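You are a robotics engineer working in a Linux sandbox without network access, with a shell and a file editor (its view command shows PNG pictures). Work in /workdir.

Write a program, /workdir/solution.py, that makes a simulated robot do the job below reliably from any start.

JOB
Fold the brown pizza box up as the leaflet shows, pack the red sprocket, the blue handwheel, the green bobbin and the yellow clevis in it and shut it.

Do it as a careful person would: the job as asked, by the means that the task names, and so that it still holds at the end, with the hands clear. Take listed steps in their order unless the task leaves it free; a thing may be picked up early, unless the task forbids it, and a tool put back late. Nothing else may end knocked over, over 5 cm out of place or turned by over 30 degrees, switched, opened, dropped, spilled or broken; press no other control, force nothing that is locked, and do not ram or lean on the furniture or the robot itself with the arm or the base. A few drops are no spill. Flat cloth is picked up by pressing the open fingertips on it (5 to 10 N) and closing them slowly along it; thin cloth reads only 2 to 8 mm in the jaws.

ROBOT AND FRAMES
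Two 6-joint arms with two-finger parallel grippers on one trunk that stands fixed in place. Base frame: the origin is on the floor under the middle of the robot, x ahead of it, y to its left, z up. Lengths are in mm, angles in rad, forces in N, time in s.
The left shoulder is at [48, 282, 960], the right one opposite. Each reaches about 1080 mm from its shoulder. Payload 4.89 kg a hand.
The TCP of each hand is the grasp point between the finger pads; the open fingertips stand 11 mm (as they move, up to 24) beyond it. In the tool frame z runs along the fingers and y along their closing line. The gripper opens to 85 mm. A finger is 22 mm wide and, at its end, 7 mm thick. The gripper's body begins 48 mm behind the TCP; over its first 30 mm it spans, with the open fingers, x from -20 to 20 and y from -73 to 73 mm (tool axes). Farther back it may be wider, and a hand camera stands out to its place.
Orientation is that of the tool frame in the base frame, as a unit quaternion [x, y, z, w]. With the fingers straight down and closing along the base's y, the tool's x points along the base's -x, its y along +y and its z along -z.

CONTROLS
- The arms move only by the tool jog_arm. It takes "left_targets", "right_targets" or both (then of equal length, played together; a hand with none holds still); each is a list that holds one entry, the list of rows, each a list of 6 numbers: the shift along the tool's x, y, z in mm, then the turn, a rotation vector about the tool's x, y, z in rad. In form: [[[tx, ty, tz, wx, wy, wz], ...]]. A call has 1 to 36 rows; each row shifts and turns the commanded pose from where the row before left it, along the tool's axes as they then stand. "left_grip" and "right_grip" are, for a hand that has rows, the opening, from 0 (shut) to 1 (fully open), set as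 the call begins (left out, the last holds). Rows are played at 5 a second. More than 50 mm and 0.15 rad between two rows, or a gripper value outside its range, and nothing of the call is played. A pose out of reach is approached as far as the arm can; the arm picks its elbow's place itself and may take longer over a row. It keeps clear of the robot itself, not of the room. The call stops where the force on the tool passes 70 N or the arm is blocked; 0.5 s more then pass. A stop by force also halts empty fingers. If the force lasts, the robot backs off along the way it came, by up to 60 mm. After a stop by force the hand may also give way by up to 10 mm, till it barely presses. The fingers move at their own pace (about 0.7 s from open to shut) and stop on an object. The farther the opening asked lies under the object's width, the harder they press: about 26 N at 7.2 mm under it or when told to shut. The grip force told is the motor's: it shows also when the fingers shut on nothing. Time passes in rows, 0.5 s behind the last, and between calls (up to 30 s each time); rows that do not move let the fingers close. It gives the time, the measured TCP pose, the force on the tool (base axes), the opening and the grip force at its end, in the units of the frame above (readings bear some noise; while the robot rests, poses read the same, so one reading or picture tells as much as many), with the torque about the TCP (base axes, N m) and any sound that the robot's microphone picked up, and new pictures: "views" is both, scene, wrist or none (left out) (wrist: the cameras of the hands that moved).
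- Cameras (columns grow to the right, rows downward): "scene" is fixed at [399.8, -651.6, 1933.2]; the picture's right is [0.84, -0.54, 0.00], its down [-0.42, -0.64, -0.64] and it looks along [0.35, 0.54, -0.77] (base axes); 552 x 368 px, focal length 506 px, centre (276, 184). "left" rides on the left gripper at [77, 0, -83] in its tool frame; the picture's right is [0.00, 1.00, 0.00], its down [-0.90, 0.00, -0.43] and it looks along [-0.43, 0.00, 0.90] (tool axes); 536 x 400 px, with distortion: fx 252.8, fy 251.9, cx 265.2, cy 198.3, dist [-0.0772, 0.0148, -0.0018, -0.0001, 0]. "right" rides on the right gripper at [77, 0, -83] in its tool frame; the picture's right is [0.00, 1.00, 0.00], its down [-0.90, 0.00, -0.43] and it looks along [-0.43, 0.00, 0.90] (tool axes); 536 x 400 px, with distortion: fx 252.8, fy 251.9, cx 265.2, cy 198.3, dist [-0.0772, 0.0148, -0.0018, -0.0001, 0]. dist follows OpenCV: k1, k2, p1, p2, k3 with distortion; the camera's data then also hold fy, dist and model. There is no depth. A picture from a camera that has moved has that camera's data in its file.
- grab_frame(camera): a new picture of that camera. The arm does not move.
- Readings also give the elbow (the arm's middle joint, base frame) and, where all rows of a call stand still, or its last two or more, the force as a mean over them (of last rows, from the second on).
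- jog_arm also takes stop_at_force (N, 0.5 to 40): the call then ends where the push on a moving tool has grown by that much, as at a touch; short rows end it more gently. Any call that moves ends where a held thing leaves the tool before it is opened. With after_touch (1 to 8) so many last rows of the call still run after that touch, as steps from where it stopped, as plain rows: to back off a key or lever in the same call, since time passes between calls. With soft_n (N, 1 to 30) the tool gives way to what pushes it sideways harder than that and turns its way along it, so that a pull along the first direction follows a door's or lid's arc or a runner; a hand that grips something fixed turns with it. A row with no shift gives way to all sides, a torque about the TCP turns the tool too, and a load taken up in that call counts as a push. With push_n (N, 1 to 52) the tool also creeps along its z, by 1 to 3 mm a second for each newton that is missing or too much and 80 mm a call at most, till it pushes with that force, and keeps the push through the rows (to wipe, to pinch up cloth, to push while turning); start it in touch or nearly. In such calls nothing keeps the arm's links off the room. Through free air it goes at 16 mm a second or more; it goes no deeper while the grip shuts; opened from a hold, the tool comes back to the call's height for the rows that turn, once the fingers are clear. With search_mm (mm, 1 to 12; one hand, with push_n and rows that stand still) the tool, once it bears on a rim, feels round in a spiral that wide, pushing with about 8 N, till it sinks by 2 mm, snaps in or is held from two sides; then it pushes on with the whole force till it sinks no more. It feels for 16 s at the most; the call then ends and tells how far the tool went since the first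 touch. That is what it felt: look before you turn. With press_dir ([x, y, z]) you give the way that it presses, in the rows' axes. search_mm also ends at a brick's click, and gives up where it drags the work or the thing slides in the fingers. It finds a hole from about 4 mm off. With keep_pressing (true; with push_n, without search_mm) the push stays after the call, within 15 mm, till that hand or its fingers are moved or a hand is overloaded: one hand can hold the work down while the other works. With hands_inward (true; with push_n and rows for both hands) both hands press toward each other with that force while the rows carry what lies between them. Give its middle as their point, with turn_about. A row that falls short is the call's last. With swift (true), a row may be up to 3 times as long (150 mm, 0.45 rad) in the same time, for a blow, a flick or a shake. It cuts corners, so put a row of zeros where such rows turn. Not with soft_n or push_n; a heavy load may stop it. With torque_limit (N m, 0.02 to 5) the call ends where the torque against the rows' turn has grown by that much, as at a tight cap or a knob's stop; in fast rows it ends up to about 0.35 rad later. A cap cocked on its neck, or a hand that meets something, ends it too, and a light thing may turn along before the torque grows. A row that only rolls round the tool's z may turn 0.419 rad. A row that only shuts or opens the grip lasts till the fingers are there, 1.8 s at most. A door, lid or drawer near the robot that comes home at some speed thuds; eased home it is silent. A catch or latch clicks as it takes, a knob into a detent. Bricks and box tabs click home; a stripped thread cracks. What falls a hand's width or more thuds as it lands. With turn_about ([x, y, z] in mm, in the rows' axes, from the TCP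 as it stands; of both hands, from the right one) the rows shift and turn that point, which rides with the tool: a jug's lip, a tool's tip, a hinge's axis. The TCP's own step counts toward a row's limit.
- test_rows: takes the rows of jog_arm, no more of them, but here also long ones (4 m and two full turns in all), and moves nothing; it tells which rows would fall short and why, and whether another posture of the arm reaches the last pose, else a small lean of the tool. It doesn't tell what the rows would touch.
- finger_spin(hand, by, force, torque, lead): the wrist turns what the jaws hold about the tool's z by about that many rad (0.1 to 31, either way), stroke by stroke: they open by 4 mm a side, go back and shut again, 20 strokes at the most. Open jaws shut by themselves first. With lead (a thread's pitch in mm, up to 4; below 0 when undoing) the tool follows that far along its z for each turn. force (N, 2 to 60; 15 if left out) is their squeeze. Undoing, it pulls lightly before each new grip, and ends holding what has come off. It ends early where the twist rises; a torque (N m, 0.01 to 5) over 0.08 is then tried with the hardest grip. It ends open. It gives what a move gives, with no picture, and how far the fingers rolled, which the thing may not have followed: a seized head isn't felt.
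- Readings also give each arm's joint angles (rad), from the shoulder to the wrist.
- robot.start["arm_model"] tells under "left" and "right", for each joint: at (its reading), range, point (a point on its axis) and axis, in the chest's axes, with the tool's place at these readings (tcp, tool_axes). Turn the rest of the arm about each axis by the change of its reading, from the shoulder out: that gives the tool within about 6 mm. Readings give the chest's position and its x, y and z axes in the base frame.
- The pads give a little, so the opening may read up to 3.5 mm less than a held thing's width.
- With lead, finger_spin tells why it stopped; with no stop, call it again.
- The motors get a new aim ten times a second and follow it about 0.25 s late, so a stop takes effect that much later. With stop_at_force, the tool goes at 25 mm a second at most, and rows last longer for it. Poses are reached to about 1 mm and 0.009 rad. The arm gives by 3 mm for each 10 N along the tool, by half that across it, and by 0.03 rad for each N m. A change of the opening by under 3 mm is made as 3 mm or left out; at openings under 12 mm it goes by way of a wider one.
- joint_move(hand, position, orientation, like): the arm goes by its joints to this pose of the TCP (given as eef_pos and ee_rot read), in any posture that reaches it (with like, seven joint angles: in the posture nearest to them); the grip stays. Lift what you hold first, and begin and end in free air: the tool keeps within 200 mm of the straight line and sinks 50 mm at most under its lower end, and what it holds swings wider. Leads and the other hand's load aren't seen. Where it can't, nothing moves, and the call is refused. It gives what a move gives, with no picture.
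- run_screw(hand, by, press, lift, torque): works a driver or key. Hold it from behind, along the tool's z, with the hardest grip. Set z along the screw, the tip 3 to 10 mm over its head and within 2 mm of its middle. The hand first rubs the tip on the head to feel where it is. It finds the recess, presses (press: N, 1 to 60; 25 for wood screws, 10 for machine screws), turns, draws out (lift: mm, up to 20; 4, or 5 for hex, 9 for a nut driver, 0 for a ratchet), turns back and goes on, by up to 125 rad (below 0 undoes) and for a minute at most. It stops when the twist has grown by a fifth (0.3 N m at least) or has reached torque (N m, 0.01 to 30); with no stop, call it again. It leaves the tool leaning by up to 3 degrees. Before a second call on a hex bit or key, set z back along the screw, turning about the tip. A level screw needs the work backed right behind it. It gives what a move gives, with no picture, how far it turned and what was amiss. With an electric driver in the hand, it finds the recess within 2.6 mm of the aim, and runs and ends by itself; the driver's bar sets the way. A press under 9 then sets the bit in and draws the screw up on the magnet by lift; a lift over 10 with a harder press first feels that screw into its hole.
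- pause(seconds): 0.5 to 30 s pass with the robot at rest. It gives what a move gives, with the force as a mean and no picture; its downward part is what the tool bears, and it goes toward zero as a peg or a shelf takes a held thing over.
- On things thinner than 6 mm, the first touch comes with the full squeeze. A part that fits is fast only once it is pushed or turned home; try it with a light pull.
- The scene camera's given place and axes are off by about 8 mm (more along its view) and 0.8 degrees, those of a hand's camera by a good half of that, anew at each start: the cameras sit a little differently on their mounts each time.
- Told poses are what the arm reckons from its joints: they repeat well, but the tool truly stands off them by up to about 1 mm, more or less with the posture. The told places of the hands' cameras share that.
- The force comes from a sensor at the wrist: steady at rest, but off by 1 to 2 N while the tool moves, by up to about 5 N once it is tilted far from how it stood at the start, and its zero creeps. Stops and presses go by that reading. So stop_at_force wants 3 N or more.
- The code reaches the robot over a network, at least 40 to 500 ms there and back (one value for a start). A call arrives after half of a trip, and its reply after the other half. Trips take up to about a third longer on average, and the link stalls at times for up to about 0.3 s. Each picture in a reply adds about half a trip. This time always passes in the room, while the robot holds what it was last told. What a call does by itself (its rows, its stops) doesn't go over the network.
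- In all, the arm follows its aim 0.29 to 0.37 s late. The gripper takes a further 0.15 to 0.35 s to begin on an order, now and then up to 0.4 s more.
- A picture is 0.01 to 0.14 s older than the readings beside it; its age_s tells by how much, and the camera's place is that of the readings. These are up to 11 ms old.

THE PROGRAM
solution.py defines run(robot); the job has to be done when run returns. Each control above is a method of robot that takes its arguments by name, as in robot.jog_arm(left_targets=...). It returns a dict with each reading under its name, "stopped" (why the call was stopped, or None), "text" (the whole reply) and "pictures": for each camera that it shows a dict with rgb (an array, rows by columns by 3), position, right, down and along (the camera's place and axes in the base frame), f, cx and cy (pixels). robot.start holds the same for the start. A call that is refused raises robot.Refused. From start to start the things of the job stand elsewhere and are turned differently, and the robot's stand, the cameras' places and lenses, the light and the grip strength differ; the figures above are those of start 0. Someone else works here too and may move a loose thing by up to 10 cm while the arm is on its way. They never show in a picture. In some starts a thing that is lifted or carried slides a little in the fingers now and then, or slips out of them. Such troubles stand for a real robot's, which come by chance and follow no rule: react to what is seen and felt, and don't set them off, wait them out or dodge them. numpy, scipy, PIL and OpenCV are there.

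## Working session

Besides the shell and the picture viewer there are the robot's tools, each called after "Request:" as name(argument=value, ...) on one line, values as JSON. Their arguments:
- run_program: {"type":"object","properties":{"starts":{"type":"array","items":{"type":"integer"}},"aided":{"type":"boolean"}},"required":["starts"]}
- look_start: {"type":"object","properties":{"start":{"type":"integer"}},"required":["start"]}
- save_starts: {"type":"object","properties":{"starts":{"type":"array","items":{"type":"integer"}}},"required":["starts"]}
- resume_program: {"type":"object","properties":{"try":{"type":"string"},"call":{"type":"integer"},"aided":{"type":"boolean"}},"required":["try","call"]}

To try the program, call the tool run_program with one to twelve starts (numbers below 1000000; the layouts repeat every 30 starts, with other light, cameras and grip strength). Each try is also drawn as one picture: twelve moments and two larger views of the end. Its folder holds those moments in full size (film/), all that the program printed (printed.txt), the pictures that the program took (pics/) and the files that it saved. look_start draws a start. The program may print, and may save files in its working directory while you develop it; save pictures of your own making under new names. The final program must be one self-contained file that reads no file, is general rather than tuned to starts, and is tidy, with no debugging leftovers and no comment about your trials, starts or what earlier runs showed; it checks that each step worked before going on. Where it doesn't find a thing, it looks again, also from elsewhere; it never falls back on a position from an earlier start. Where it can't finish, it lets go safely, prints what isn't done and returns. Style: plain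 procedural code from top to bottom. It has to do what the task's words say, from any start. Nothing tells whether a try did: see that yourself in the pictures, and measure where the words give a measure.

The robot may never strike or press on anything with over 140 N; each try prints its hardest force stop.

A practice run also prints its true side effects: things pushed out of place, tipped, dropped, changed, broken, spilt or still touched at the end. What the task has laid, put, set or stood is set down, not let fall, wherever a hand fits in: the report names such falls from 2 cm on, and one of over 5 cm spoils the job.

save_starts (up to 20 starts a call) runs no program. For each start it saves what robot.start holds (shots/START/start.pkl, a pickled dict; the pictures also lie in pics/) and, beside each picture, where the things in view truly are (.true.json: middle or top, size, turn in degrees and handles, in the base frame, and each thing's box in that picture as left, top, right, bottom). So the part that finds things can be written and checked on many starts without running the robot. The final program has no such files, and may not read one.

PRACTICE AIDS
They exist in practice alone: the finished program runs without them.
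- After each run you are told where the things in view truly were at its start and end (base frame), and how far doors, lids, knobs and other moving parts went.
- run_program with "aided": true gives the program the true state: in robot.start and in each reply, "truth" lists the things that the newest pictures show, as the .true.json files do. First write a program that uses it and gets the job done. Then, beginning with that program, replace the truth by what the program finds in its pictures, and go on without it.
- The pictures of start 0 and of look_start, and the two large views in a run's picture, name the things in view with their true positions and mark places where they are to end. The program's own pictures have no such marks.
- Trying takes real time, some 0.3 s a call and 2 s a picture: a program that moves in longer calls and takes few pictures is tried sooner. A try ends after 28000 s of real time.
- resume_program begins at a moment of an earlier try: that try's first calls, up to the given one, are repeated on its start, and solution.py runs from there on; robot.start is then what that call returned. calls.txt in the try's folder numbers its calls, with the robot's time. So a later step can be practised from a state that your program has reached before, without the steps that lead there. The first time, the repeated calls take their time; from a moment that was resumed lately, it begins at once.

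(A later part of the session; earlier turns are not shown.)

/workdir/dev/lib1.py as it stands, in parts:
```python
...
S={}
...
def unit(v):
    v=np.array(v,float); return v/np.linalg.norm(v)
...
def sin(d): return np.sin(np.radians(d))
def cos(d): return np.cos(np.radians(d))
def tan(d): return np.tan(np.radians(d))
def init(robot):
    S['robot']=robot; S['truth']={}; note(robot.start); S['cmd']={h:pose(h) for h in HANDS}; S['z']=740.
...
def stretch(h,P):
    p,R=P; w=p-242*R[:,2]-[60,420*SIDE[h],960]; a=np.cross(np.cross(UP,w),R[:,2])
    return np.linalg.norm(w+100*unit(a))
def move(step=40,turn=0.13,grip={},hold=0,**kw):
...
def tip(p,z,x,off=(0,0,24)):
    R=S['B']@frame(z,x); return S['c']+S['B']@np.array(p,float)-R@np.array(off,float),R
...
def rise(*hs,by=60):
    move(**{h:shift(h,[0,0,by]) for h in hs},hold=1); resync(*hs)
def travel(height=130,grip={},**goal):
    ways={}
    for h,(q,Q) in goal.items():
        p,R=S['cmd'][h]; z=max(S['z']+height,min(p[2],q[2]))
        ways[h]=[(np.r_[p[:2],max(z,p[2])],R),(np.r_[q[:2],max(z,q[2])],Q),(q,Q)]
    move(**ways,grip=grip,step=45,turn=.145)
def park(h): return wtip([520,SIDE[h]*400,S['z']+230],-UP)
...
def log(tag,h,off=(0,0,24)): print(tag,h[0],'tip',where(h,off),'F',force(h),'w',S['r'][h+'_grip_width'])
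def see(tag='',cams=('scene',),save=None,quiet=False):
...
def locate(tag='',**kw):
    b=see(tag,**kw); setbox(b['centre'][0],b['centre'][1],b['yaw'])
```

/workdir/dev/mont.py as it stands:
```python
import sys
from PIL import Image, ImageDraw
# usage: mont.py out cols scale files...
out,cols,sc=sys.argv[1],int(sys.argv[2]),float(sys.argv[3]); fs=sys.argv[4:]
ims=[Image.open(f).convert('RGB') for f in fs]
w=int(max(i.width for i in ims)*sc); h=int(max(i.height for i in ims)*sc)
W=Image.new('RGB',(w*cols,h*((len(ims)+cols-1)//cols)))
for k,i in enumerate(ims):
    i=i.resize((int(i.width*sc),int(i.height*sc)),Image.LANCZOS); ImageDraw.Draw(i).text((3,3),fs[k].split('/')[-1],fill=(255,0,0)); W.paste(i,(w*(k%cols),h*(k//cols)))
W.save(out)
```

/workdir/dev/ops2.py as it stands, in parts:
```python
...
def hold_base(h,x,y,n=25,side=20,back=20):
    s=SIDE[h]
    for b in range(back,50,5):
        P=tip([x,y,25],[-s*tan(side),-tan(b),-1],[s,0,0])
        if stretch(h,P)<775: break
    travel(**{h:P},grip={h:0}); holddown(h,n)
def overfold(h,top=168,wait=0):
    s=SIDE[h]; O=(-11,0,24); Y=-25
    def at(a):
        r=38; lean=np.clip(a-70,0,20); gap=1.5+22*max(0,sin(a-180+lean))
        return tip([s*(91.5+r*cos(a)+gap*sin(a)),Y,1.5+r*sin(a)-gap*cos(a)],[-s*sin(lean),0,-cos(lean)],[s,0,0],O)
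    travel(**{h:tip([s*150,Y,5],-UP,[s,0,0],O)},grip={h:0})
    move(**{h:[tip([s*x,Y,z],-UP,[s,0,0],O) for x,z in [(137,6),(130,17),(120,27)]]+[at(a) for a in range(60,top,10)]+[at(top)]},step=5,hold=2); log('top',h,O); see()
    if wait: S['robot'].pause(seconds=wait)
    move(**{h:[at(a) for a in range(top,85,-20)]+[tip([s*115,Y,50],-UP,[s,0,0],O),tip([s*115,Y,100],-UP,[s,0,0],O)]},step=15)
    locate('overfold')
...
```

View /workdir/start0/pics/000_scene.png

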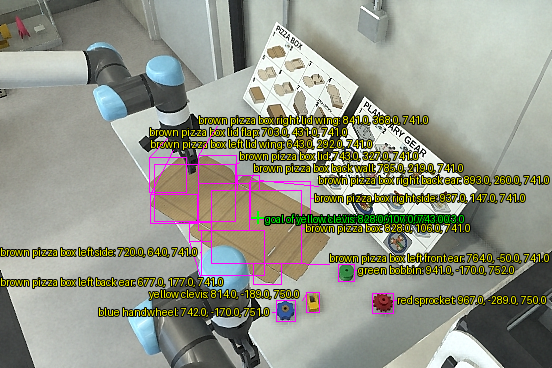

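```bash
cd /workdir; ls runs/016_start0 runs/016_start0/film runs/003_start0; cat runs/016_start0/printed.txt; ls *.png dev/*.png 2>/dev/null; ls /tmp/*.png 2>/dev/null
```

```text
runs/003_start0:
calls.txt
film
film.png
g0.pkl
g0.png
g1.pkl
g1.png
g2.pkl
g2.png
g2l.pkl
g2l.png
g3.pkl
g3.png
leaf.pkl
leaf.png
pics
printed.txt
solution.py
top0.pkl
top0.png
top1.pkl
top1.png
top2.pkl
top2.png
top3.pkl
top3.png

runs/016_start0:
calls.txt
ears_scene.pkl
ears_scene.png
film
film.png
pics
printed.txt
solution.py

runs/016_start0/film:
00_43s.png
01_50s.png
02_68s.png
03_83s.png
04_98s.png
05_119s.png
06_135s.png
07_147s.png
08_166s.png
09_181s.png
10_195s.png
11_205s.png
  start {'l': -1.3, 'bw': -2.6} [732.0, 187.0, 741.0] 90.0 0 
squeezed [121.8  36.8] F[23.6 19.7] [-121.6   36.7] F[-23.5  19.7]
  squeezed {'rs': 22.8, 'bw': -2.7, 'ls': 22.6} [732.0, 187.0, 741.0] 90.0 0 
top l tip [ 58.8 -24.9  21.7] F [ 9.4  3.5 15.9] w 0.0
   {'rbe': -36.0, 'rs': 149.4, 'bw': -2.7, 'rfe': -36.0, 'ls': 22.6} [732.0, 187.0, 741.0] 90.0 0 
  overfold {'rbe': -19.0, 'l': -1.5, 'rs': 78.5, 'bw': -2.7, 'rfe': -19.0, 'ls': 22.6} [733.0, 187.0, 741.0] 90.0 0 
top r tip [-58.2 -23.1  22.1] F [-10.3   3.5  13.9] w 0.0
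   {'rbe': -19.0, 'rs': 78.4, 'bw': -2.7, 'lbe': -32.5, 'rfe': -19.0, 'ls': 148.4, 'lfe': -32.5} [733.0, 188.0, 741.0] 90.0 0 
  overfold {'rbe': -19.0, 'l': -1.6, 'rs': 78.4, 'bw': -2.7, 'lbe': -32.5, 'ls': 91.9, 'lfe': -32.4} [734.0, 188.0, 741.0] 90.0 0 
ear r tip [-55.9 -56.9  17.2] F [-2.7 -2.9  3.2] w 62.5
   {'rbe': -19.0, 'rs': 78.4, 'bw': -2.8, 'lbe': -32.4, 'rfe': -19.0, 'ls': 142.9, 'lfe': -21.0, 'iw': 1.3} [734.0, 189.0, 741.0] 91.0 0 
pinch r tip [-85.1 -57.2  13. ] F [-2.2 -0.2  3.2] w 18.0
   {'rbe': -19.0, 'rs': 78.4, 'bw': -2.8, 'lbe': -32.4, 'rfe': -19.0, 'ls': 134.4, 'lfe': -6.4, 'iw': 1.3} [734.0, 189.0, 741.0] 91.0 0 
  ear {'rbe': -19.0, 'rs': 78.4, 'bw': -2.8, 'lbe': -32.4, 'rfe': -19.0, 'ls': 92.0, 'lfe': -6.3, 'iw': 1.3} [734.0, 189.0, 741.0] 91.0 0 
ear r tip [-55.9  61.5  10.9] F [ 0.3  1.2 -0.2] w 59.6
   {'rbe': -19.0, 'rs': 78.4, 'bw': -2.8, 'lbe': 142.9, 'rfe': -19.0, 'ls': 89.9, 'lfe': -6.3} [734.0, 189.0, 741.0] 91.0 0 
pinch r tip [-86.4  60.3   7. ] F [ 0.6  0.6 -0.4] w 15.6
   {'rbe': -19.0, 'rs': 78.4, 'bw': -2.8, 'lbe': 165.8, 'rfe': -19.0, 'ls': 89.1, 'lfe': -6.3} [734.0, 189.0, 741.0] 91.0 0 
  ear {'rbe': -19.0, 'l': -1.8, 'rs': 78.4, 'bw': -2.8, 'lbe': 91.2, 'rfe': -19.0, 'ls': 77.7, 'lfe': -6.3} [734.0, 189.0, 741.0] 91.0 0 
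STOP stopped in row 8 (left hand): the force on the tool passed its limit at 70 N (the readings are from after the stop); the commanded pose is now the measured one
ear l tip [55.7 58.6 12.2] F [ 0.2 -0.  -0.1] w 59.6
   {'rbe': -14.2, 'rs': 78.5, 'bw': -2.9, 'lbe': 91.2, 'rfe': -14.6, 'ls': 77.7, 'lfe': -6.3} [734.0, 189.0, 741.0] 91.0 0 
pinch l tip [85.7 58.7  8.6] F [ 1.1 -0.1  0.2] w 16.5
   {'rbe': -14.2, 'rs': 87.4, 'bw': -2.9, 'lbe': 91.2, 'rfe': -14.6, 'ls': 77.7, 'lfe': -6.3} [734.0, 189.0, 741.0] 91.0 0 
  ear {'rbe': -14.2, 'rs': 78.5, 'bw': -2.9, 'lbe': 91.2, 'rfe': -14.6, 'ls': 77.7, 'lfe': -6.3, 'iw': 1.3} [734.0, 189.0, 741.0] 91.0 0 
ear l tip [ 56.3 -57.6  12.2] F [ 0.1 -0.9 -0.2] w 59.2
   {'rbe': -14.2, 'l': -1.9, 'rs': 77.9, 'bw': -2.9, 'lbe': 91.2, 'ls': 77.7, 'lfe': -6.3, 'iw': 1.2} [734.0, 188.0, 741.0] 91.0 0 
pinch l tip [ 86.2 -57.4   8.5] F [ 1.3 -0.5  0.3] w 16.1
   {'rbe': -14.2, 'rs': 86.8, 'bw': -2.9, 'lbe': 91.2, 'rfe': 166.1, 'ls': 77.7, 'lfe': -6.3, 'iw': 1.2} [734.0, 188.0, 741.0] 91.0 0 
  ear {'rbe': -14.2, 'rs': 68.5, 'bw': -2.9, 'lbe': 91.2, 'rfe': 91.3, 'ls': 77.7, 'lfe': -6.3, 'iw': 1.2} [734.0, 189.0, 741.0] 91.0 0 
  parked {'rbe': -14.2, 'l': -1.9, 'rs': 68.5, 'bw': -2.9, 'lbe': 91.2, 'rfe': 91.3, 'ls': 77.7} [734.0, 189.0, 741.0] 91.0 0 
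/tmp/a.png
/tmp/b.png
/tmp/m0.png
/tmp/m1.png
```

View /workdir/runs/016_start0/film.png

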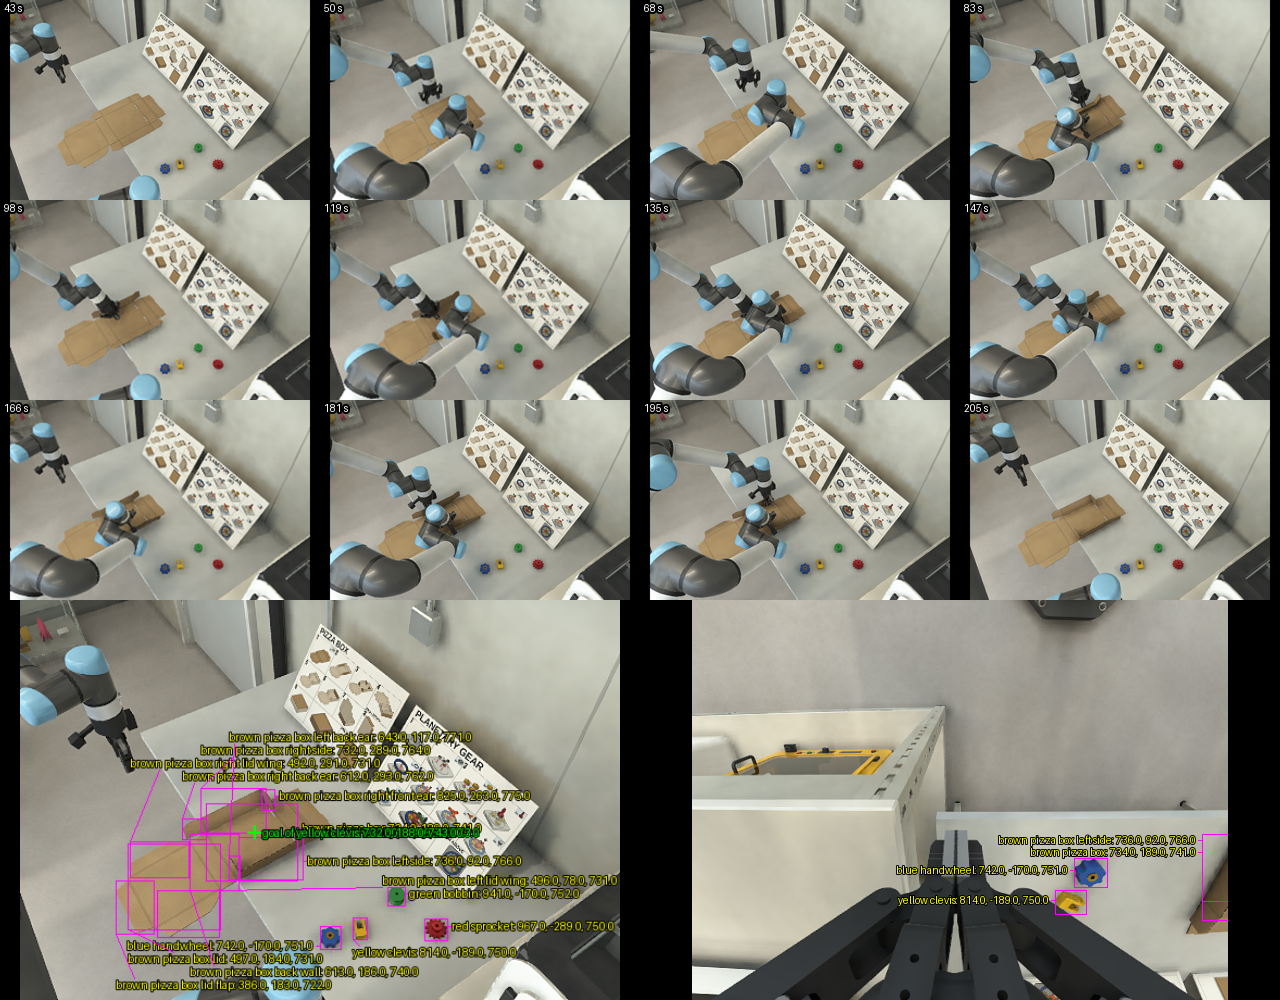

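View /workdir/runs/003_start0/leaf.png

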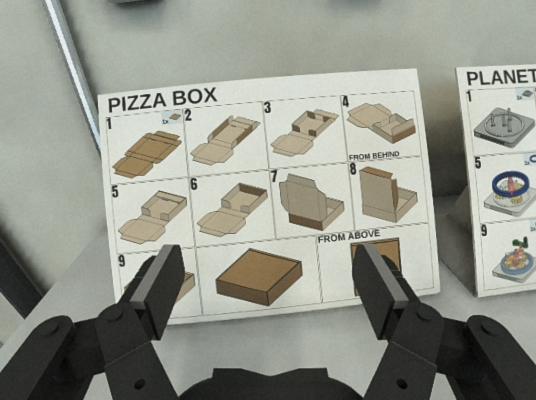

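```bash
cd /workdir; python dev/mont.py /tmp/a.png 3 1 runs/003_start0/g0.png runs/003_start0/g1.png runs/003_start0/g2.png runs/003_start0/g2l.png runs/003_start0/g3.png runs/003_start0/top0.png; cat runs/016_start0/calls.txt | tail -90 | cut -c1-100
```

```text
6 11.9 s jog_arm
7 11.9 s grab_frame
8 13.3 s jog_arm
9 15.2 s jog_arm
10 16.6 s jog_arm
11 17.9 s jog_arm
12 19.1 s jog_arm
13 19.2 s grab_frame
14 23.2 s jog_arm
15 25.0 s jog_arm
16 26.6 s jog_arm
17 28.4 s jog_arm
18 34.2 s jog_arm
19 35.4 s jog_arm
20 36.9 s jog_arm
21 38.3 s jog_arm
22 38.3 s grab_frame
23 42.7 s jog_arm
24 42.8 s grab_frame
25 42.9 s grab_frame
26 47.5 s jog_arm
27 49.5 s jog_arm
28 50.7 s jog_arm
29 52.5 s jog_arm
30 53.6 s jog_arm
31 61.6 s jog_arm
32 63.4 s jog_arm
33 65.2 s jog_arm
34 66.4 s jog_arm
35 67.7 s jog_arm
36 67.8 s grab_frame
37 70.0 s jog_arm
38 71.8 s jog_arm
39 73.3 s jog_arm
40 75.2 s jog_arm
41 83.0 s jog_arm
42 83.0 s grab_frame
43 87.2 s jog_arm
44 87.2 s grab_frame
45 88.8 s jog_arm
46 93.0 s jog_arm
47 95.1 s jog_arm
48 96.8 s jog_arm
49 98.4 s jog_arm
50 102.4 s jog_arm
51 110.1 s jog_arm
52 110.2 s grab_frame
53 118.8 s pause
54 122.0 s jog_arm
55 122.0 s grab_frame
56 126.8 s jog_arm
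57 132.0 s jog_arm
58 132.1 s grab_frame
59 134.9 s jog_arm
60 134.9 s grab_frame
61 137.5 s jog_arm
62 139.1 s jog_arm
63 139.2 s grab_frame
64 141.6 s jog_arm
65 146.7 s jog_arm
66 146.8 s grab_frame
67 149.6 s jog_arm
68 149.6 s grab_frame
69 151.8 s jog_arm
70 154.3 s jog_arm
71 154.4 s grab_frame
72 156.1 s jog_arm
73 160.3 s jog_arm
74 165.6 s jog_arm
75 167.2 s jog_arm
76 168.8 s jog_arm
77 172.0 s jog_arm
78 178.3 s jog_arm
79 178.4 s grab_frame
80 181.0 s jog_arm
81 181.1 s grab_frame
82 183.2 s jog_arm
83 184.8 s jog_arm
84 184.8 s grab_frame
85 187.2 s jog_arm
86 192.4 s jog_arm
87 192.5 s grab_frame
88 195.1 s jog_arm
89 195.1 s grab_frame
90 197.3 s jog_arm
91 198.9 s jog_arm
92 198.9 s grab_frame
93 200.5 s jog_arm
94 204.7 s jog_arm
95 204.7 s grab_frame
```

View /tmp/a.png

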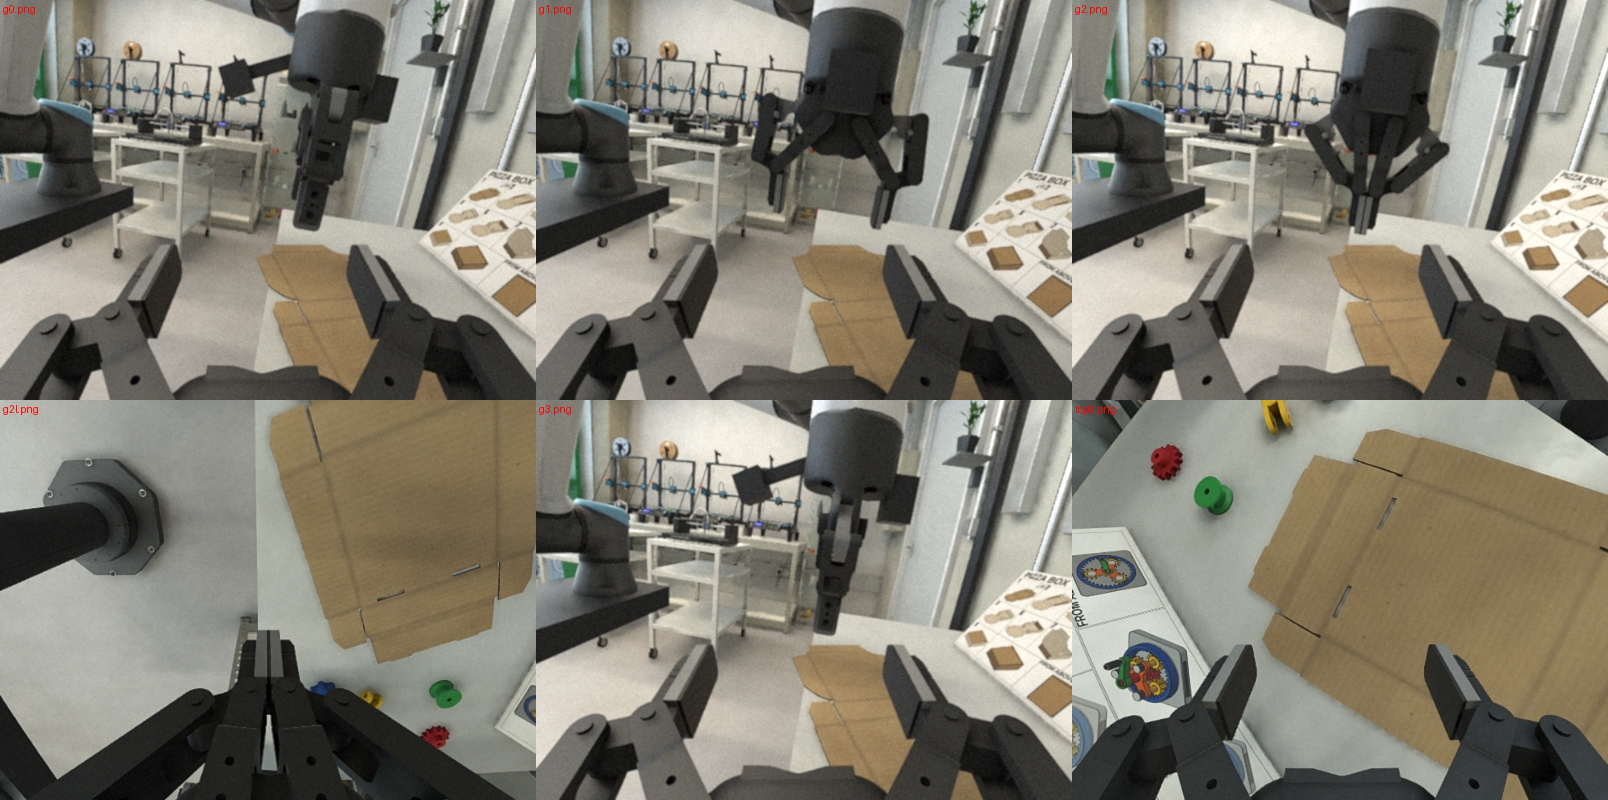

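```bash
cd /workdir/dev; cat > e13.py <<'E'
def run(robot):
    init(robot); locate('start')
    h='left'; s=1; O=(-11,0,24); Y=-25
    def at(a):
        r=38; lean=np.clip(a-70,0,20); gap=1.5+22*max(0,sin(a-180+lean))
        return tip([s*(91.5+r*cos(a)+gap*sin(a)),Y,1.5+r*sin(a)-gap*cos(a)],[-s*sin(lean),0,-cos(lean)],[s,0,0],O)
    travel(**{h:tip([s*150,Y,5],-UP,[s,0,0],O)},grip={h:0})
    move(**{h:[tip([s*x,Y,z],-UP,[s,0,0],O) for x,z in [(137,6),(130,17),(120,27)]]+[at(60)]},step=5)
    for top,w in [(120,0),(120,0),(120,4),(120,10),(120,25),(130,0),(130,10),(140,0),(140,10)]:
        move(**{h:[at(a) for a in range(70,top,10)]+[at(top)]},step=10); log('top',h,O); see()
        if w: robot.pause(seconds=w); see('waited %d'%w)
        move(**{h:[at(a) for a in range(top,45,-10)]},step=10); see('released')
E
cat lib1.py ops1.py ops2.py e13.py > ../solution.py
```

```text
(no output)
```

Request:
resume_program(try="016_start0", call=39, aided=true)

```text
start 0: the program ran to its end; ended at 193 s after 49 calls; force stops 0; side effects: order box is still touched; picture: runs/017_start0/film.png
truly, at the start (base frame, mm): brown pizza box middle [828.0, 106.0, 741.0], turned 21.0 degrees; red sprocket middle [967.0, -289.0, 750.0], turned 73.0 degrees; brown pizza box inside top [828.0, 107.0, 743.0], turned 21.0 degrees; blue handwheel middle [742.0, -170.0, 751.0], turned 142.0 degrees; green bobbin middle [941.0, -170.0, 752.0], turned -124.0 degrees; yellow clevis middle [814.0, -189.0, 750.0], turned 65.0 degrees; brown pizza box left back ear middle [677.0, 177.0, 741.0], turned to 0.0 degrees (shut 90.0, open 0.0); brown pizza box left lid wing middle [643.0, 292.0, 741.0], turned to 0.0 degrees (shut 90.0, open 0.0); brown pizza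 box back wall middle [785.0, 219.0, 741.0], turned to -0.0 degrees (shut 90.0, open 0.0); brown pizza box lid middle [743.0, 327.0, 741.0], turned to 0.0 degrees (shut 90.0, open 0.0); brown pizza box left side middle [720.0, 64.0, 741.0], turned to 0.0 degrees (shut 90.0, open 0.0); brown pizza box lid flap middle [703.0, 431.0, 741.0], turned to 0.0 degrees (shut 90.0, open 0.0); brown pizza box right lid wing middle [841.0, 368.0, 741.0], turned to 0.0 degrees (shut 90.0, open 0.0); brown pizza box right back ear middle [893.0, 260.0, 741.0], turned to 0.0 degrees (shut 90.0, open 0.0); brown pizza box right side middle [937.0, 147.0, 741.0], turned to 0.0 degrees (shut 90.0, open 0.0); brown pizza box left front ear middle [764.0, -50.0, 741.0], turned to -0.0 degrees (shut 90.0, open 0.0)
truly, at the end (base frame, mm): brown pizza box middle [734.0, 187.0, 741.0], turned 90.0 degrees; red sprocket middle [967.0, -289.0, 750.0], turned 73.0 degrees; brown pizza box inside top [732.0, 187.0, 743.0], turned 90.0 degrees; blue handwheel middle [742.0, -170.0, 751.0], turned 142.0 degrees; green bobbin middle [941.0, -170.0, 752.0], turned -124.0 degrees; yellow clevis middle [814.0, -189.0, 750.0], turned 65.0 degrees; brown pizza box right side middle [734.0, 282.0, 766.0], turned to 81.0 degrees (shut 90.0, open 0.0); brown pizza box back wall middle [613.0, 187.0, 740.0], turned to -2.7 degrees (shut 90.0, open 0.0); brown pizza box left side middle [733.0, 72.0, 751.0], turned to 22.6 degrees (shut 90.0, open 0.0); brown pizza box right front ear middle [857.0, 282.0, 766.0], turned to -1.1 degrees (shut 90.0, open 0.0); brown pizza box left back ear middle [612.0, 73.0, 751.0], turned to 0.0 degrees (shut 90.0, open 0.0); brown pizza box right back ear middle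 [614.0, 283.0, 766.0], turned to -1.1 degrees (shut 90.0, open 0.0); brown pizza box front wall middle [855.0, 186.0, 742.0], turned to -0.0 degrees (shut 90.0, open 0.0); brown pizza box left front ear middle [856.0, 72.0, 751.0], turned to 0.0 degrees (shut 90.0, open 0.0); brown pizza box wall top middle [883.0, 186.0, 742.0], turned to -0.0 degrees (shut 90.0, open 0.0); brown pizza box lid middle [497.0, 188.0, 732.0], turned to -1.6 degrees (shut 90.0, open 0.0)
truly, parts that move: brown pizza box left back ear turns from 90 (shut) to 0 (open) degrees: 0 at the start, 0 to 0.1 on the way, 0 at the end; brown pizza box left lid wing turns from 90 (shut) to 0 (open) degrees: 0 at the start, 0 to 0 on the way, 0 at the end; brown pizza box back wall turns from 90 (shut) to 0 (open) degrees: -0 at the start, -2.7 to -0 on the way, -2.7 at the end; brown pizza box lid turns from 90 (shut) to 0 (open) degrees: 0 at the start, -1.6 to 0 on the way, -1.6 at the end; brown pizza box left side turns from 90 (shut) to 0 (open) degrees: 0 at the start, 0 to 51.2 on the way, 22.6 at the end; brown pizza box lid flap turns from 90 (shut) to 0 (open) degrees: 0 at the start, 0 to 0 on the way, 0 at the end; brown pizza box right lid wing turns from 90 (shut) to 0 (open) degrees: 0 at the start, -0.3 to 0 on the way, -0.3 at the end; brown pizza box right back ear turns from 90 (shut) to 0 (open) degrees: 0 at the start, -3.3 to 0 on the way, -1.1 at the end
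.0] 90.0 0 
top l tip [ 75.3 -25.6  35.3] F [ 4.8 -0.3  0.6] w 0.0
   {'bw': -2.7, 'ls': 22.6, 'rs': 117.4} [732.0, 187.0, 741.0] 90.0 0 
  released {'bw': -2.7, 'ls': 22.6, 'rs': 59.5, 'l': -1.5} [732.0, 187.0, 741.0] 90.0 0 
top l tip [ 75.7 -25.4  35.7] F [ 4.6 -2.4  1. ] w 0.0
   {'bw': -2.7, 'ls': 22.6, 'rs': 116.6} [732.0, 187.0, 741.0] 90.0 0 
  released {'bw': -2.7, 'ls': 22.6, 'rs': 62.4, 'l': -1.5} [733.0, 187.0, 741.0] 90.0 0 
top l tip [ 75.2 -25.5  35.7] F [ 4.5 -0.8  0.9] w 0.0
   {'bw': -2.7, 'ls': 22.6, 'rs': 117.0} [733.0, 187.0, 741.0] 90.0 0 
  waited 4 {'bw': -2.7, 'ls': 22.6, 'rs': 117.3} [733.0, 187.0, 741.0] 90.0 0 
  released {'bw': -2.7, 'ls': 22.6, 'rs': 68.1, 'l': -1.5} [733.0, 187.0, 741.0] 90.0 0 
top l tip [ 75.2 -25.4  35.2] F [4.4 0.4 0.4] w 0.0
   {'bw': -2.7, 'ls': 22.6, 'rs': 117.5} [733.0, 187.0, 741.0] 90.0 0 
  waited 10 {'bw': -2.7, 'ls': 22.6, 'rs': 117.5} [733.0, 187.0, 741.0] 90.0 0 
  released {'bw': -2.7, 'ls': 22.6, 'rs': 69.3, 'l': -1.5} [733.0, 187.0, 741.0] 90.0 0 
top l tip [ 75.1 -25.6  35.1] F [ 4.1 -1.5  1.5] w 0.0
   {'bw': -2.7, 'ls': 22.6, 'rs': 117.5} [733.0, 187.0, 741.0] 90.0 0 
  waited 25 {'bw': -2.7, 'ls': 22.6, 'rs': 117.7} [733.0, 187.0, 741.0] 90.0 0 
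  released {'bw': -2.7, 'ls': 22.6, 'rs': 69.4, 'l': -1.5} [733.0, 187.0, 741.0] 90.0 0 
top l tip [ 69.7 -25.6  32.5] F [ 4.  -0.3  1.8] w 0.0
   {'bw': -2.7, 'ls': 22.6, 'rs': 126.5, 'l': -1.5} [733.0, 187.0, 741.0] 90.0 0 
  released {'bw': -2.7, 'ls': 22.6, 'rs': 71.6, 'l': -1.5} [733.0, 187.0, 741.0] 90.0 0 
top l tip [ 69.8 -25.3  32.3] F [ 3.4 -0.1  1.9] w 0.0
   {'bw': -2.7, 'ls': 22.6, 'rs': 126.6, 'l': -1.5} [733.0, 187.0, 741.0] 90.0 0 
  waited 10 {'bw': -2.7, 'ls': 22.6, 'rs': 126.8, 'l': -1.5} [734.0, 187.0, 741.0] 90.0 0 
  released {'bw': -2.7, 'ls': 22.6, 'rs': 75.1, 'l': -1.5} [734.0, 187.0, 741.0] 90.0 0 
top l tip [ 65.1 -25.3  28.4] F [4.2 0.8 5. ] w 0.0
   {'bw': -2.7, 'ls': 22.6, 'rs': 135.5, 'rbe': -1.6, 'rfe': -1.7} [734.0, 187.0, 741.0] 90.0 0 
  released {'bw': -2.7, 'ls': 22.6, 'rs': 77.2, 'rbe': -1.2, 'rfe': -1.2, 'l': -1.5} [734.0, 187.0, 741.0] 90.0 0 
top l tip [ 64.9 -25.5  28.5] F [4.5 1.4 5. ] w 0.0
   {'bw': -2.7, 'ls': 22.6, 'rs': 135.6, 'rbe': -2.0, 'rfe': -2.0} [734.0, 187.0, 741.0] 90.0 0 
  waited 10 {'bw': -2.7, 'ls': 22.6, 'rs': 136.1, 'rbe': -3.3, 'rfe': -3.4} [734.0, 187.0, 741.0] 90.0 0 
  released {'bw': -2.7, 'ls': 22.6, 'rs': 81.0, 'rbe': -1.1, 'rfe': -1.1, 'l': -1.6} [734.0, 187.0, 741.0] 90.0 0
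```

```bash
cd /workdir/dev
python - <<'E'
s=open('ops2.py').read()
s=s[:s.index('def overfold')]
s+='''def overfold(h,top=146):
    s=SIDE[h]; O=(-11,0,24); Y=-10
    def at(a):
        r=38; lean=np.clip(a-70,0,20); gap=1.5+22*max(0,sin(a-180+lean))
        return tip([s*(91.5+r*cos(a)+gap*sin(a)),Y,1.5+r*sin(a)-gap*cos(a)],[-s*sin(lean),0,-cos(lean)],[s,0,0],O)
    travel(**{h:tip([s*150,Y,5],-UP,[s,0,0],O)},grip={h:0})
    move(**{h:[tip([s*x,Y,z],-UP,[s,0,0],O) for x,z in [(137,6),(130,17),(120,27)]]+[at(a) for a in range(60,top,10)]+[at(top)]},step=6)
    S['robot'].pause(seconds=7); log('top',h,O); see()
    move(**{h:[at(a) for a in range(top,65,-15)]+[tip([s*118,Y,45],-UP,[s,0,0],O),tip([s*118,Y,100],-UP,[s,0,0],O)]},step=15)
    locate('overfold')
def reaching(h,p,z,x,off):
    """Pose with the given point of the tool at p (box frame), leaning toward the arm's base as far as reach demands."""
    d=S['B'].T@unit(np.r_[(S['c']+S['B']@p)[:2]-[60,420*SIDE[h]],0])
    for a in range(0,50,2):
        P=tip(p,unit(z)+tan(a)*d,x,off)
        if stretch(h,P)<785: break
    return P
def ear(h,s,e,top=146):
    def at(a,z=10,r=44):
        d=np.array([-s*sin(a),e*cos(a),0]); n=np.array([s*cos(a),e*sin(a),0])
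        return reaching(h,np.array([s*91.5,e*93.2,z])+r*d+1.5*n,-UP-tan(8)*n,n,(-11,0,24))
    travel(**{h:at(-32)},grip={h:0},height=90)
    move(**{h:[at(a) for a in range(-20,top,10)]+[at(top)]},step=8)
    S['robot'].pause(seconds=5); log('ear',h,(-11,0,24)); see()
    move(**{h:[at(a) for a in range(top,60,-10)]+[at(62),at(62,80)]},step=15); locate('ear')
'''
open('ops2.py','w').write(s)
E
cat > e14.py <<'E'
def run(robot):
    init(robot); locate('start')
    overfold('left'); rise('right',by=90)
    travel(right=park('right'))
    hold_base('left',25,0); overfold('right')
    ear('right',-1,1); rise('left',by=90)
    travel(left=park('left'))
    hold_base('right',-25,30,back=30); ear('left',1,1); ear('left',1,-1); ear('left',-1,-1); rise('right',by=90)
    travel(left=park('left'),right=park('right')); locate('parked',save='ears')
E
cat lib1.py ops1.py ops2.py e14.py > ../solution.py; python -c "
import pickle;d=pickle.load(open('/workdir/shots/0/start.pkl','rb'));print(d['arm_model']['left'])"
```

```text
{'at': [0.08552, 0.41696, 0.0, 1.45665, 1.87413, 1.57097, 0.08552], 'range': [[-2.96706, 2.96706], [-1.65806, 1.95477], [0.0, 0.0], [0.03491, 2.86234], [-1.15192, 4.76475], [-2.96706, 2.96706], [-3.05433, 3.05433]], 'point': [[60.0, 420.0, 0.0], [48.2, 282.5, 0.0], [48.2, 282.5, 0.0], [230.9, 398.3, 388.6], [603.7, 366.4, 271.7], [592.9, 239.8, 271.7], [692.6, 231.3, 171.7]], 'axis': [[0.0, 0.0, -1.0], [0.0854, 0.9963, 0.0], [0.0, 0.0, 0.0], [0.0854, 0.9963, 0.0], [-0.0854, -0.9963, 0.0], [0.9963, -0.0854, 0.0005], [-0.0005, -0.0001, 1.0]], 'slides': [False, False, False, False, False, False, False], 'tcp': [692.6, 231.3, 29.7], 'tool_axes': [[-1.0, -0.0001, -0.0005], [-0.0001, 1.0, 0.0001], [0.0005, 0.0001, -1.0]]}
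```

Request:
resume_program(try="016_start0", call=39, aided=true)

```text
start 0: the program ran to its end; ended at 260 s after 53 calls; force stops 0; side effects: none; picture: runs/018_start0/film.png
truly, at the start (base frame, mm): brown pizza box middle [828.0, 106.0, 741.0], turned 21.0 degrees; red sprocket middle [967.0, -289.0, 750.0], turned 73.0 degrees; brown pizza box inside top [828.0, 107.0, 743.0], turned 21.0 degrees; blue handwheel middle [742.0, -170.0, 751.0], turned 142.0 degrees; green bobbin middle [941.0, -170.0, 752.0], turned -124.0 degrees; yellow clevis middle [814.0, -189.0, 750.0], turned 65.0 degrees; brown pizza box left back ear middle [677.0, 177.0, 741.0], turned to 0.0 degrees (shut 90.0, open 0.0); brown pizza box left lid wing middle [643.0, 292.0, 741.0], turned to 0.0 degrees (shut 90.0, open 0.0); brown pizza box back wall middle [785.0, 219.0, 741.0], turned to -0.0 degrees (shut 90.0, open 0.0); brown pizza box lid middle [743.0, 327.0, 741.0], turned to 0.0 degrees (shut 90.0, open 0.0); brown pizza box left side middle [720.0, 64.0, 741.0], turned to 0.0 degrees (shut 90.0, open 0.0); brown pizza box lid flap middle [703.0, 431.0, 741.0], turned to 0.0 degrees (shut 90.0, open 0.0); brown pizza box right lid wing middle [841.0, 368.0, 741.0], turned to 0.0 degrees (shut 90.0, open 0.0); brown pizza box right back ear middle [893.0, 260.0, 741.0], turned to 0.0 degrees (shut 90.0, open 0.0); brown pizza box right side middle [937.0, 147.0, 741.0], turned to 0.0 degrees (shut 90.0, open 0.0); brown pizza box left front ear middle [764.0, -50.0, 741.0], turned to -0.0 degrees (shut 90.0, open 0.0)
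truly, at the end (base frame, mm): brown pizza box middle [726.0, 173.0, 741.0], turned 93.0 degrees; red sprocket middle [967.0, -289.0, 750.0], turned 73.0 degrees; brown pizza box inside top [725.0, 173.0, 743.0], turned 93.0 degrees; blue handwheel middle [742.0, -170.0, 751.0], turned 142.0 degrees; green bobbin middle [941.0, -170.0, 752.0], turned -124.0 degrees; yellow clevis middle [814.0, -189.0, 750.0], turned 65.0 degrees; brown pizza box right back ear middle [632.0, 240.0, 773.0], turned to 94.5 degrees (shut 90.0, open 0.0); brown pizza box right lid wing middle [481.0, 266.0, 726.0], turned to -0.3 degrees (shut 90.0, open 0.0); brown pizza box right side middle [721.0, 271.0, 765.0], turned to 74.1 degrees (shut 90.0, open 0.0); brown pizza box back wall middle [605.0, 166.0, 739.0], turned to -4.8 degrees (shut 90.0, open 0.0); brown pizza box lid middle [490.0, 160.0, 727.0], turned to -1.9 degrees (shut 90.0, open 0.0); brown pizza box left back ear middle [632.0, 100.0, 769.0], turned to 79.7 degrees (shut 90.0, open 0.0); brown pizza box lid flap middle [380.0, 154.0, 714.0], turned to 0.0 degrees (shut 90.0, open 0.0); brown pizza box right front ear middle [821.0, 249.0, 773.0], turned to 78.8 degrees (shut 90.0, open 0.0); brown pizza box left lid wing middle [493.0, 54.0, 727.0], turned to 0.0 degrees (shut 90.0, open 0.0); brown pizza box left side middle [732.0, 78.0, 766.0], turned to 83.1 degrees (shut 90.0, open 0.0)
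truly, parts that move: brown pizza box left back ear turns from 90 (shut) to 0 (open) degrees: 0 at the start, -12.2 to 143.6 on the way, 79.7 at the end; brown pizza box left lid wing turns from 90 (shut) to 0 (open) degrees: 0 at the start, 0 to 0 on the way, 0 at the end; brown pizza box back wall turns from 90 (shut) to 0 (open) degrees: -0 at the start, -13 to -0 on the way, -4.8 at the end; brown pizza box lid turns from 90 (shut) to 0 (open) degrees: 0 at the start, -1.9 to 0 on the way, -1.9 at the end; brown pizza box left side turns from 90 (shut) to 0 (open) degrees: 0 at the start, 0 to 140.4 on the way, 83.1 at the end; brown pizza box lid flap turns from 90 (shut) to 0 (open) degrees: 0 at the start, 0 to 0 on the way, 0 at the end; brown pizza box right lid wing turns from 90 (shut) to 0 (open) degrees: 0 at the start, -0.3 to 0 on the way, -0.3 at the end; brown pizza box right back ear turns from 90 (shut) to 0 (open) degrees: 0 at the start, -11.1 to 160.7 on the way, 94.5 at the end
  start {'bw': -2.7, 'ls': 22.6, 'rs': 22.8, 'l': -1.5} [732.0, 187.0, 741.0] 90.0 0 
top l tip [ 63.9 -10.8  26.9] F [8.7 0.9 6.5] w 0.0
   {'bw': -2.7, 'ls': 22.6, 'rs': 139.9, 'rbe': -11.1, 'rfe': -11.1} [733.0, 187.0, 741.0] 90.0 0 
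  overfold {'bw': -2.7, 'ls': 22.6, 'rs': 82.4, 'l': -1.5} [733.0, 187.0, 741.0] 90.0 0 
top r tip [-63.3  -8.8  26.7] F [-9.8  0.8  5.8] w 0.0
   {'bw': -2.7, 'ls': 140.4, 'lbe': -12.2, 'rs': 82.3, 'lfe': -12.3} [733.0, 187.0, 741.0] 90.0 0 
  overfold {'bw': -2.7, 'ls': 82.7, 'rs': 82.3} [733.0, 187.0, 741.0] 90.0 0 
ear r tip [-65.7  59.3  10.5] F [0.6 0.4 0.3] w 0.0
   {'bw': -2.7, 'ls': 73.4, 'lbe': 143.5, 'rs': 82.3, 'l': -1.5} [733.0, 187.0, 741.0] 90.0 0 
  ear {'bw': -2.7, 'ls': 73.4, 'lbe': 83.8, 'rs': 82.3, 'l': -1.5} [733.0, 187.0, 741.0] 90.0 0 
ear l tip [63.7 60.8 11.9] F [ 0.3 12.5  1.4] w 0.0
   {'bw': -9.6, 'ls': 93.0, 'lbe': 79.8, 'rs': 76.8, 'rbe': 160.7, 'l': -1.6} [735.0, 171.0, 741.0] 90.0 0 
  ear {'bw': -12.7, 'ls': 93.6, 'lbe': 78.7, 'rs': 76.8, 'rbe': 94.6, 'l': -1.6} [735.0, 171.0, 741.0] 90.0 0 
left hand out of reach, approached as far as the arm can row 25 (row 25: joint 6 at its end (1 is at the shoulder); short by 3.0 mm and 0.087 rad)
ear l tip [ 46.7 -93.   11.9] F [ 0.4 -0.1 -1.4] w 0.0
   {'bw': -12.9, 'ls': 93.9, 'lbe': 77.5, 'rs': 81.7, 'rbe': 94.5, 'rfe': 91.3} [735.0, 171.0, 741.0] 90.0 0 
left hand out of reach, approached as far as the arm can row 23 (row 23: joint 6 at its end (1 is at the shoulder); short by 1.0 mm and 0.122 rad)
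  ear {'bw': -13.0, 'ls': 94.1, 'lbe': 76.7, 'rs': 74.8, 'rbe': 94.5, 'rfe': 102.9} [735.0, 171.0, 741.0] 90.0 0 
left hand out of reach, approached as far as the arm can row 29 (row 29: joint 6 at its end (1 is at the shoulder); short by 2.0 mm and 0.087 rad)
ear l tip [ -55.6 -109.2   11.9] F [-2.2 -1.2 -1. ] w 0.0
   {'bw': -6.1, 'ls': 93.1, 'lbe': 76.4, 'rs': 74.1, 'rbe': 94.5, 'fw': -1.4, 'rfe': 78.8, 'lfe': 57.8, 'wt': 1.4} [729.0, 176.0, 742.0] 94.0 0 
left hand out of reach, approached as far as the arm can row 24 (row 24: joint 6 at its end (1 is at the shoulder); short by 3.0 mm and 0.087 rad)
  ear {'bw': -5.2, 'ls': 92.6, 'lbe': 79.7, 'rs': 74.1, 'rbe': 94.5, 'rfe': 78.8, 'lfe': 133.1, 'wt': 1.3} [726.0, 173.0, 741.0] 93.0 0 
  parked {'bw': -4.8, 'ls': 83.1, 'lbe': 79.7, 'rs': 74.1, 'rbe': 94.5, 'rfe': 78.8, 'l': -1.9} [726.0, 173.0, 741.0] 93.0 0
```

```bash
cd /workdir; ls runs/018_start0/pics | head -40; python dev/mont.py /tmp/a.png 3 1 $(ls runs/018_start0/pics/*.png | tail -11 | head -9)
```

```text
054_scene.json
054_scene.png
060_scene.json
060_scene.png
062_scene.json
062_scene.png
075_scene.json
075_scene.png
077_scene.json
077_scene.png
082_scene.json
082_scene.png
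084_scene.json
084_scene.png
095_scene.json
095_scene.png
097_scene.json
097_scene.png
102_scene.json
102_scene.png
107_scene.json
107_scene.png
113_scene.json
113_scene.png
115_scene.json
115_scene.png
118_scene.json
118_scene.png
```

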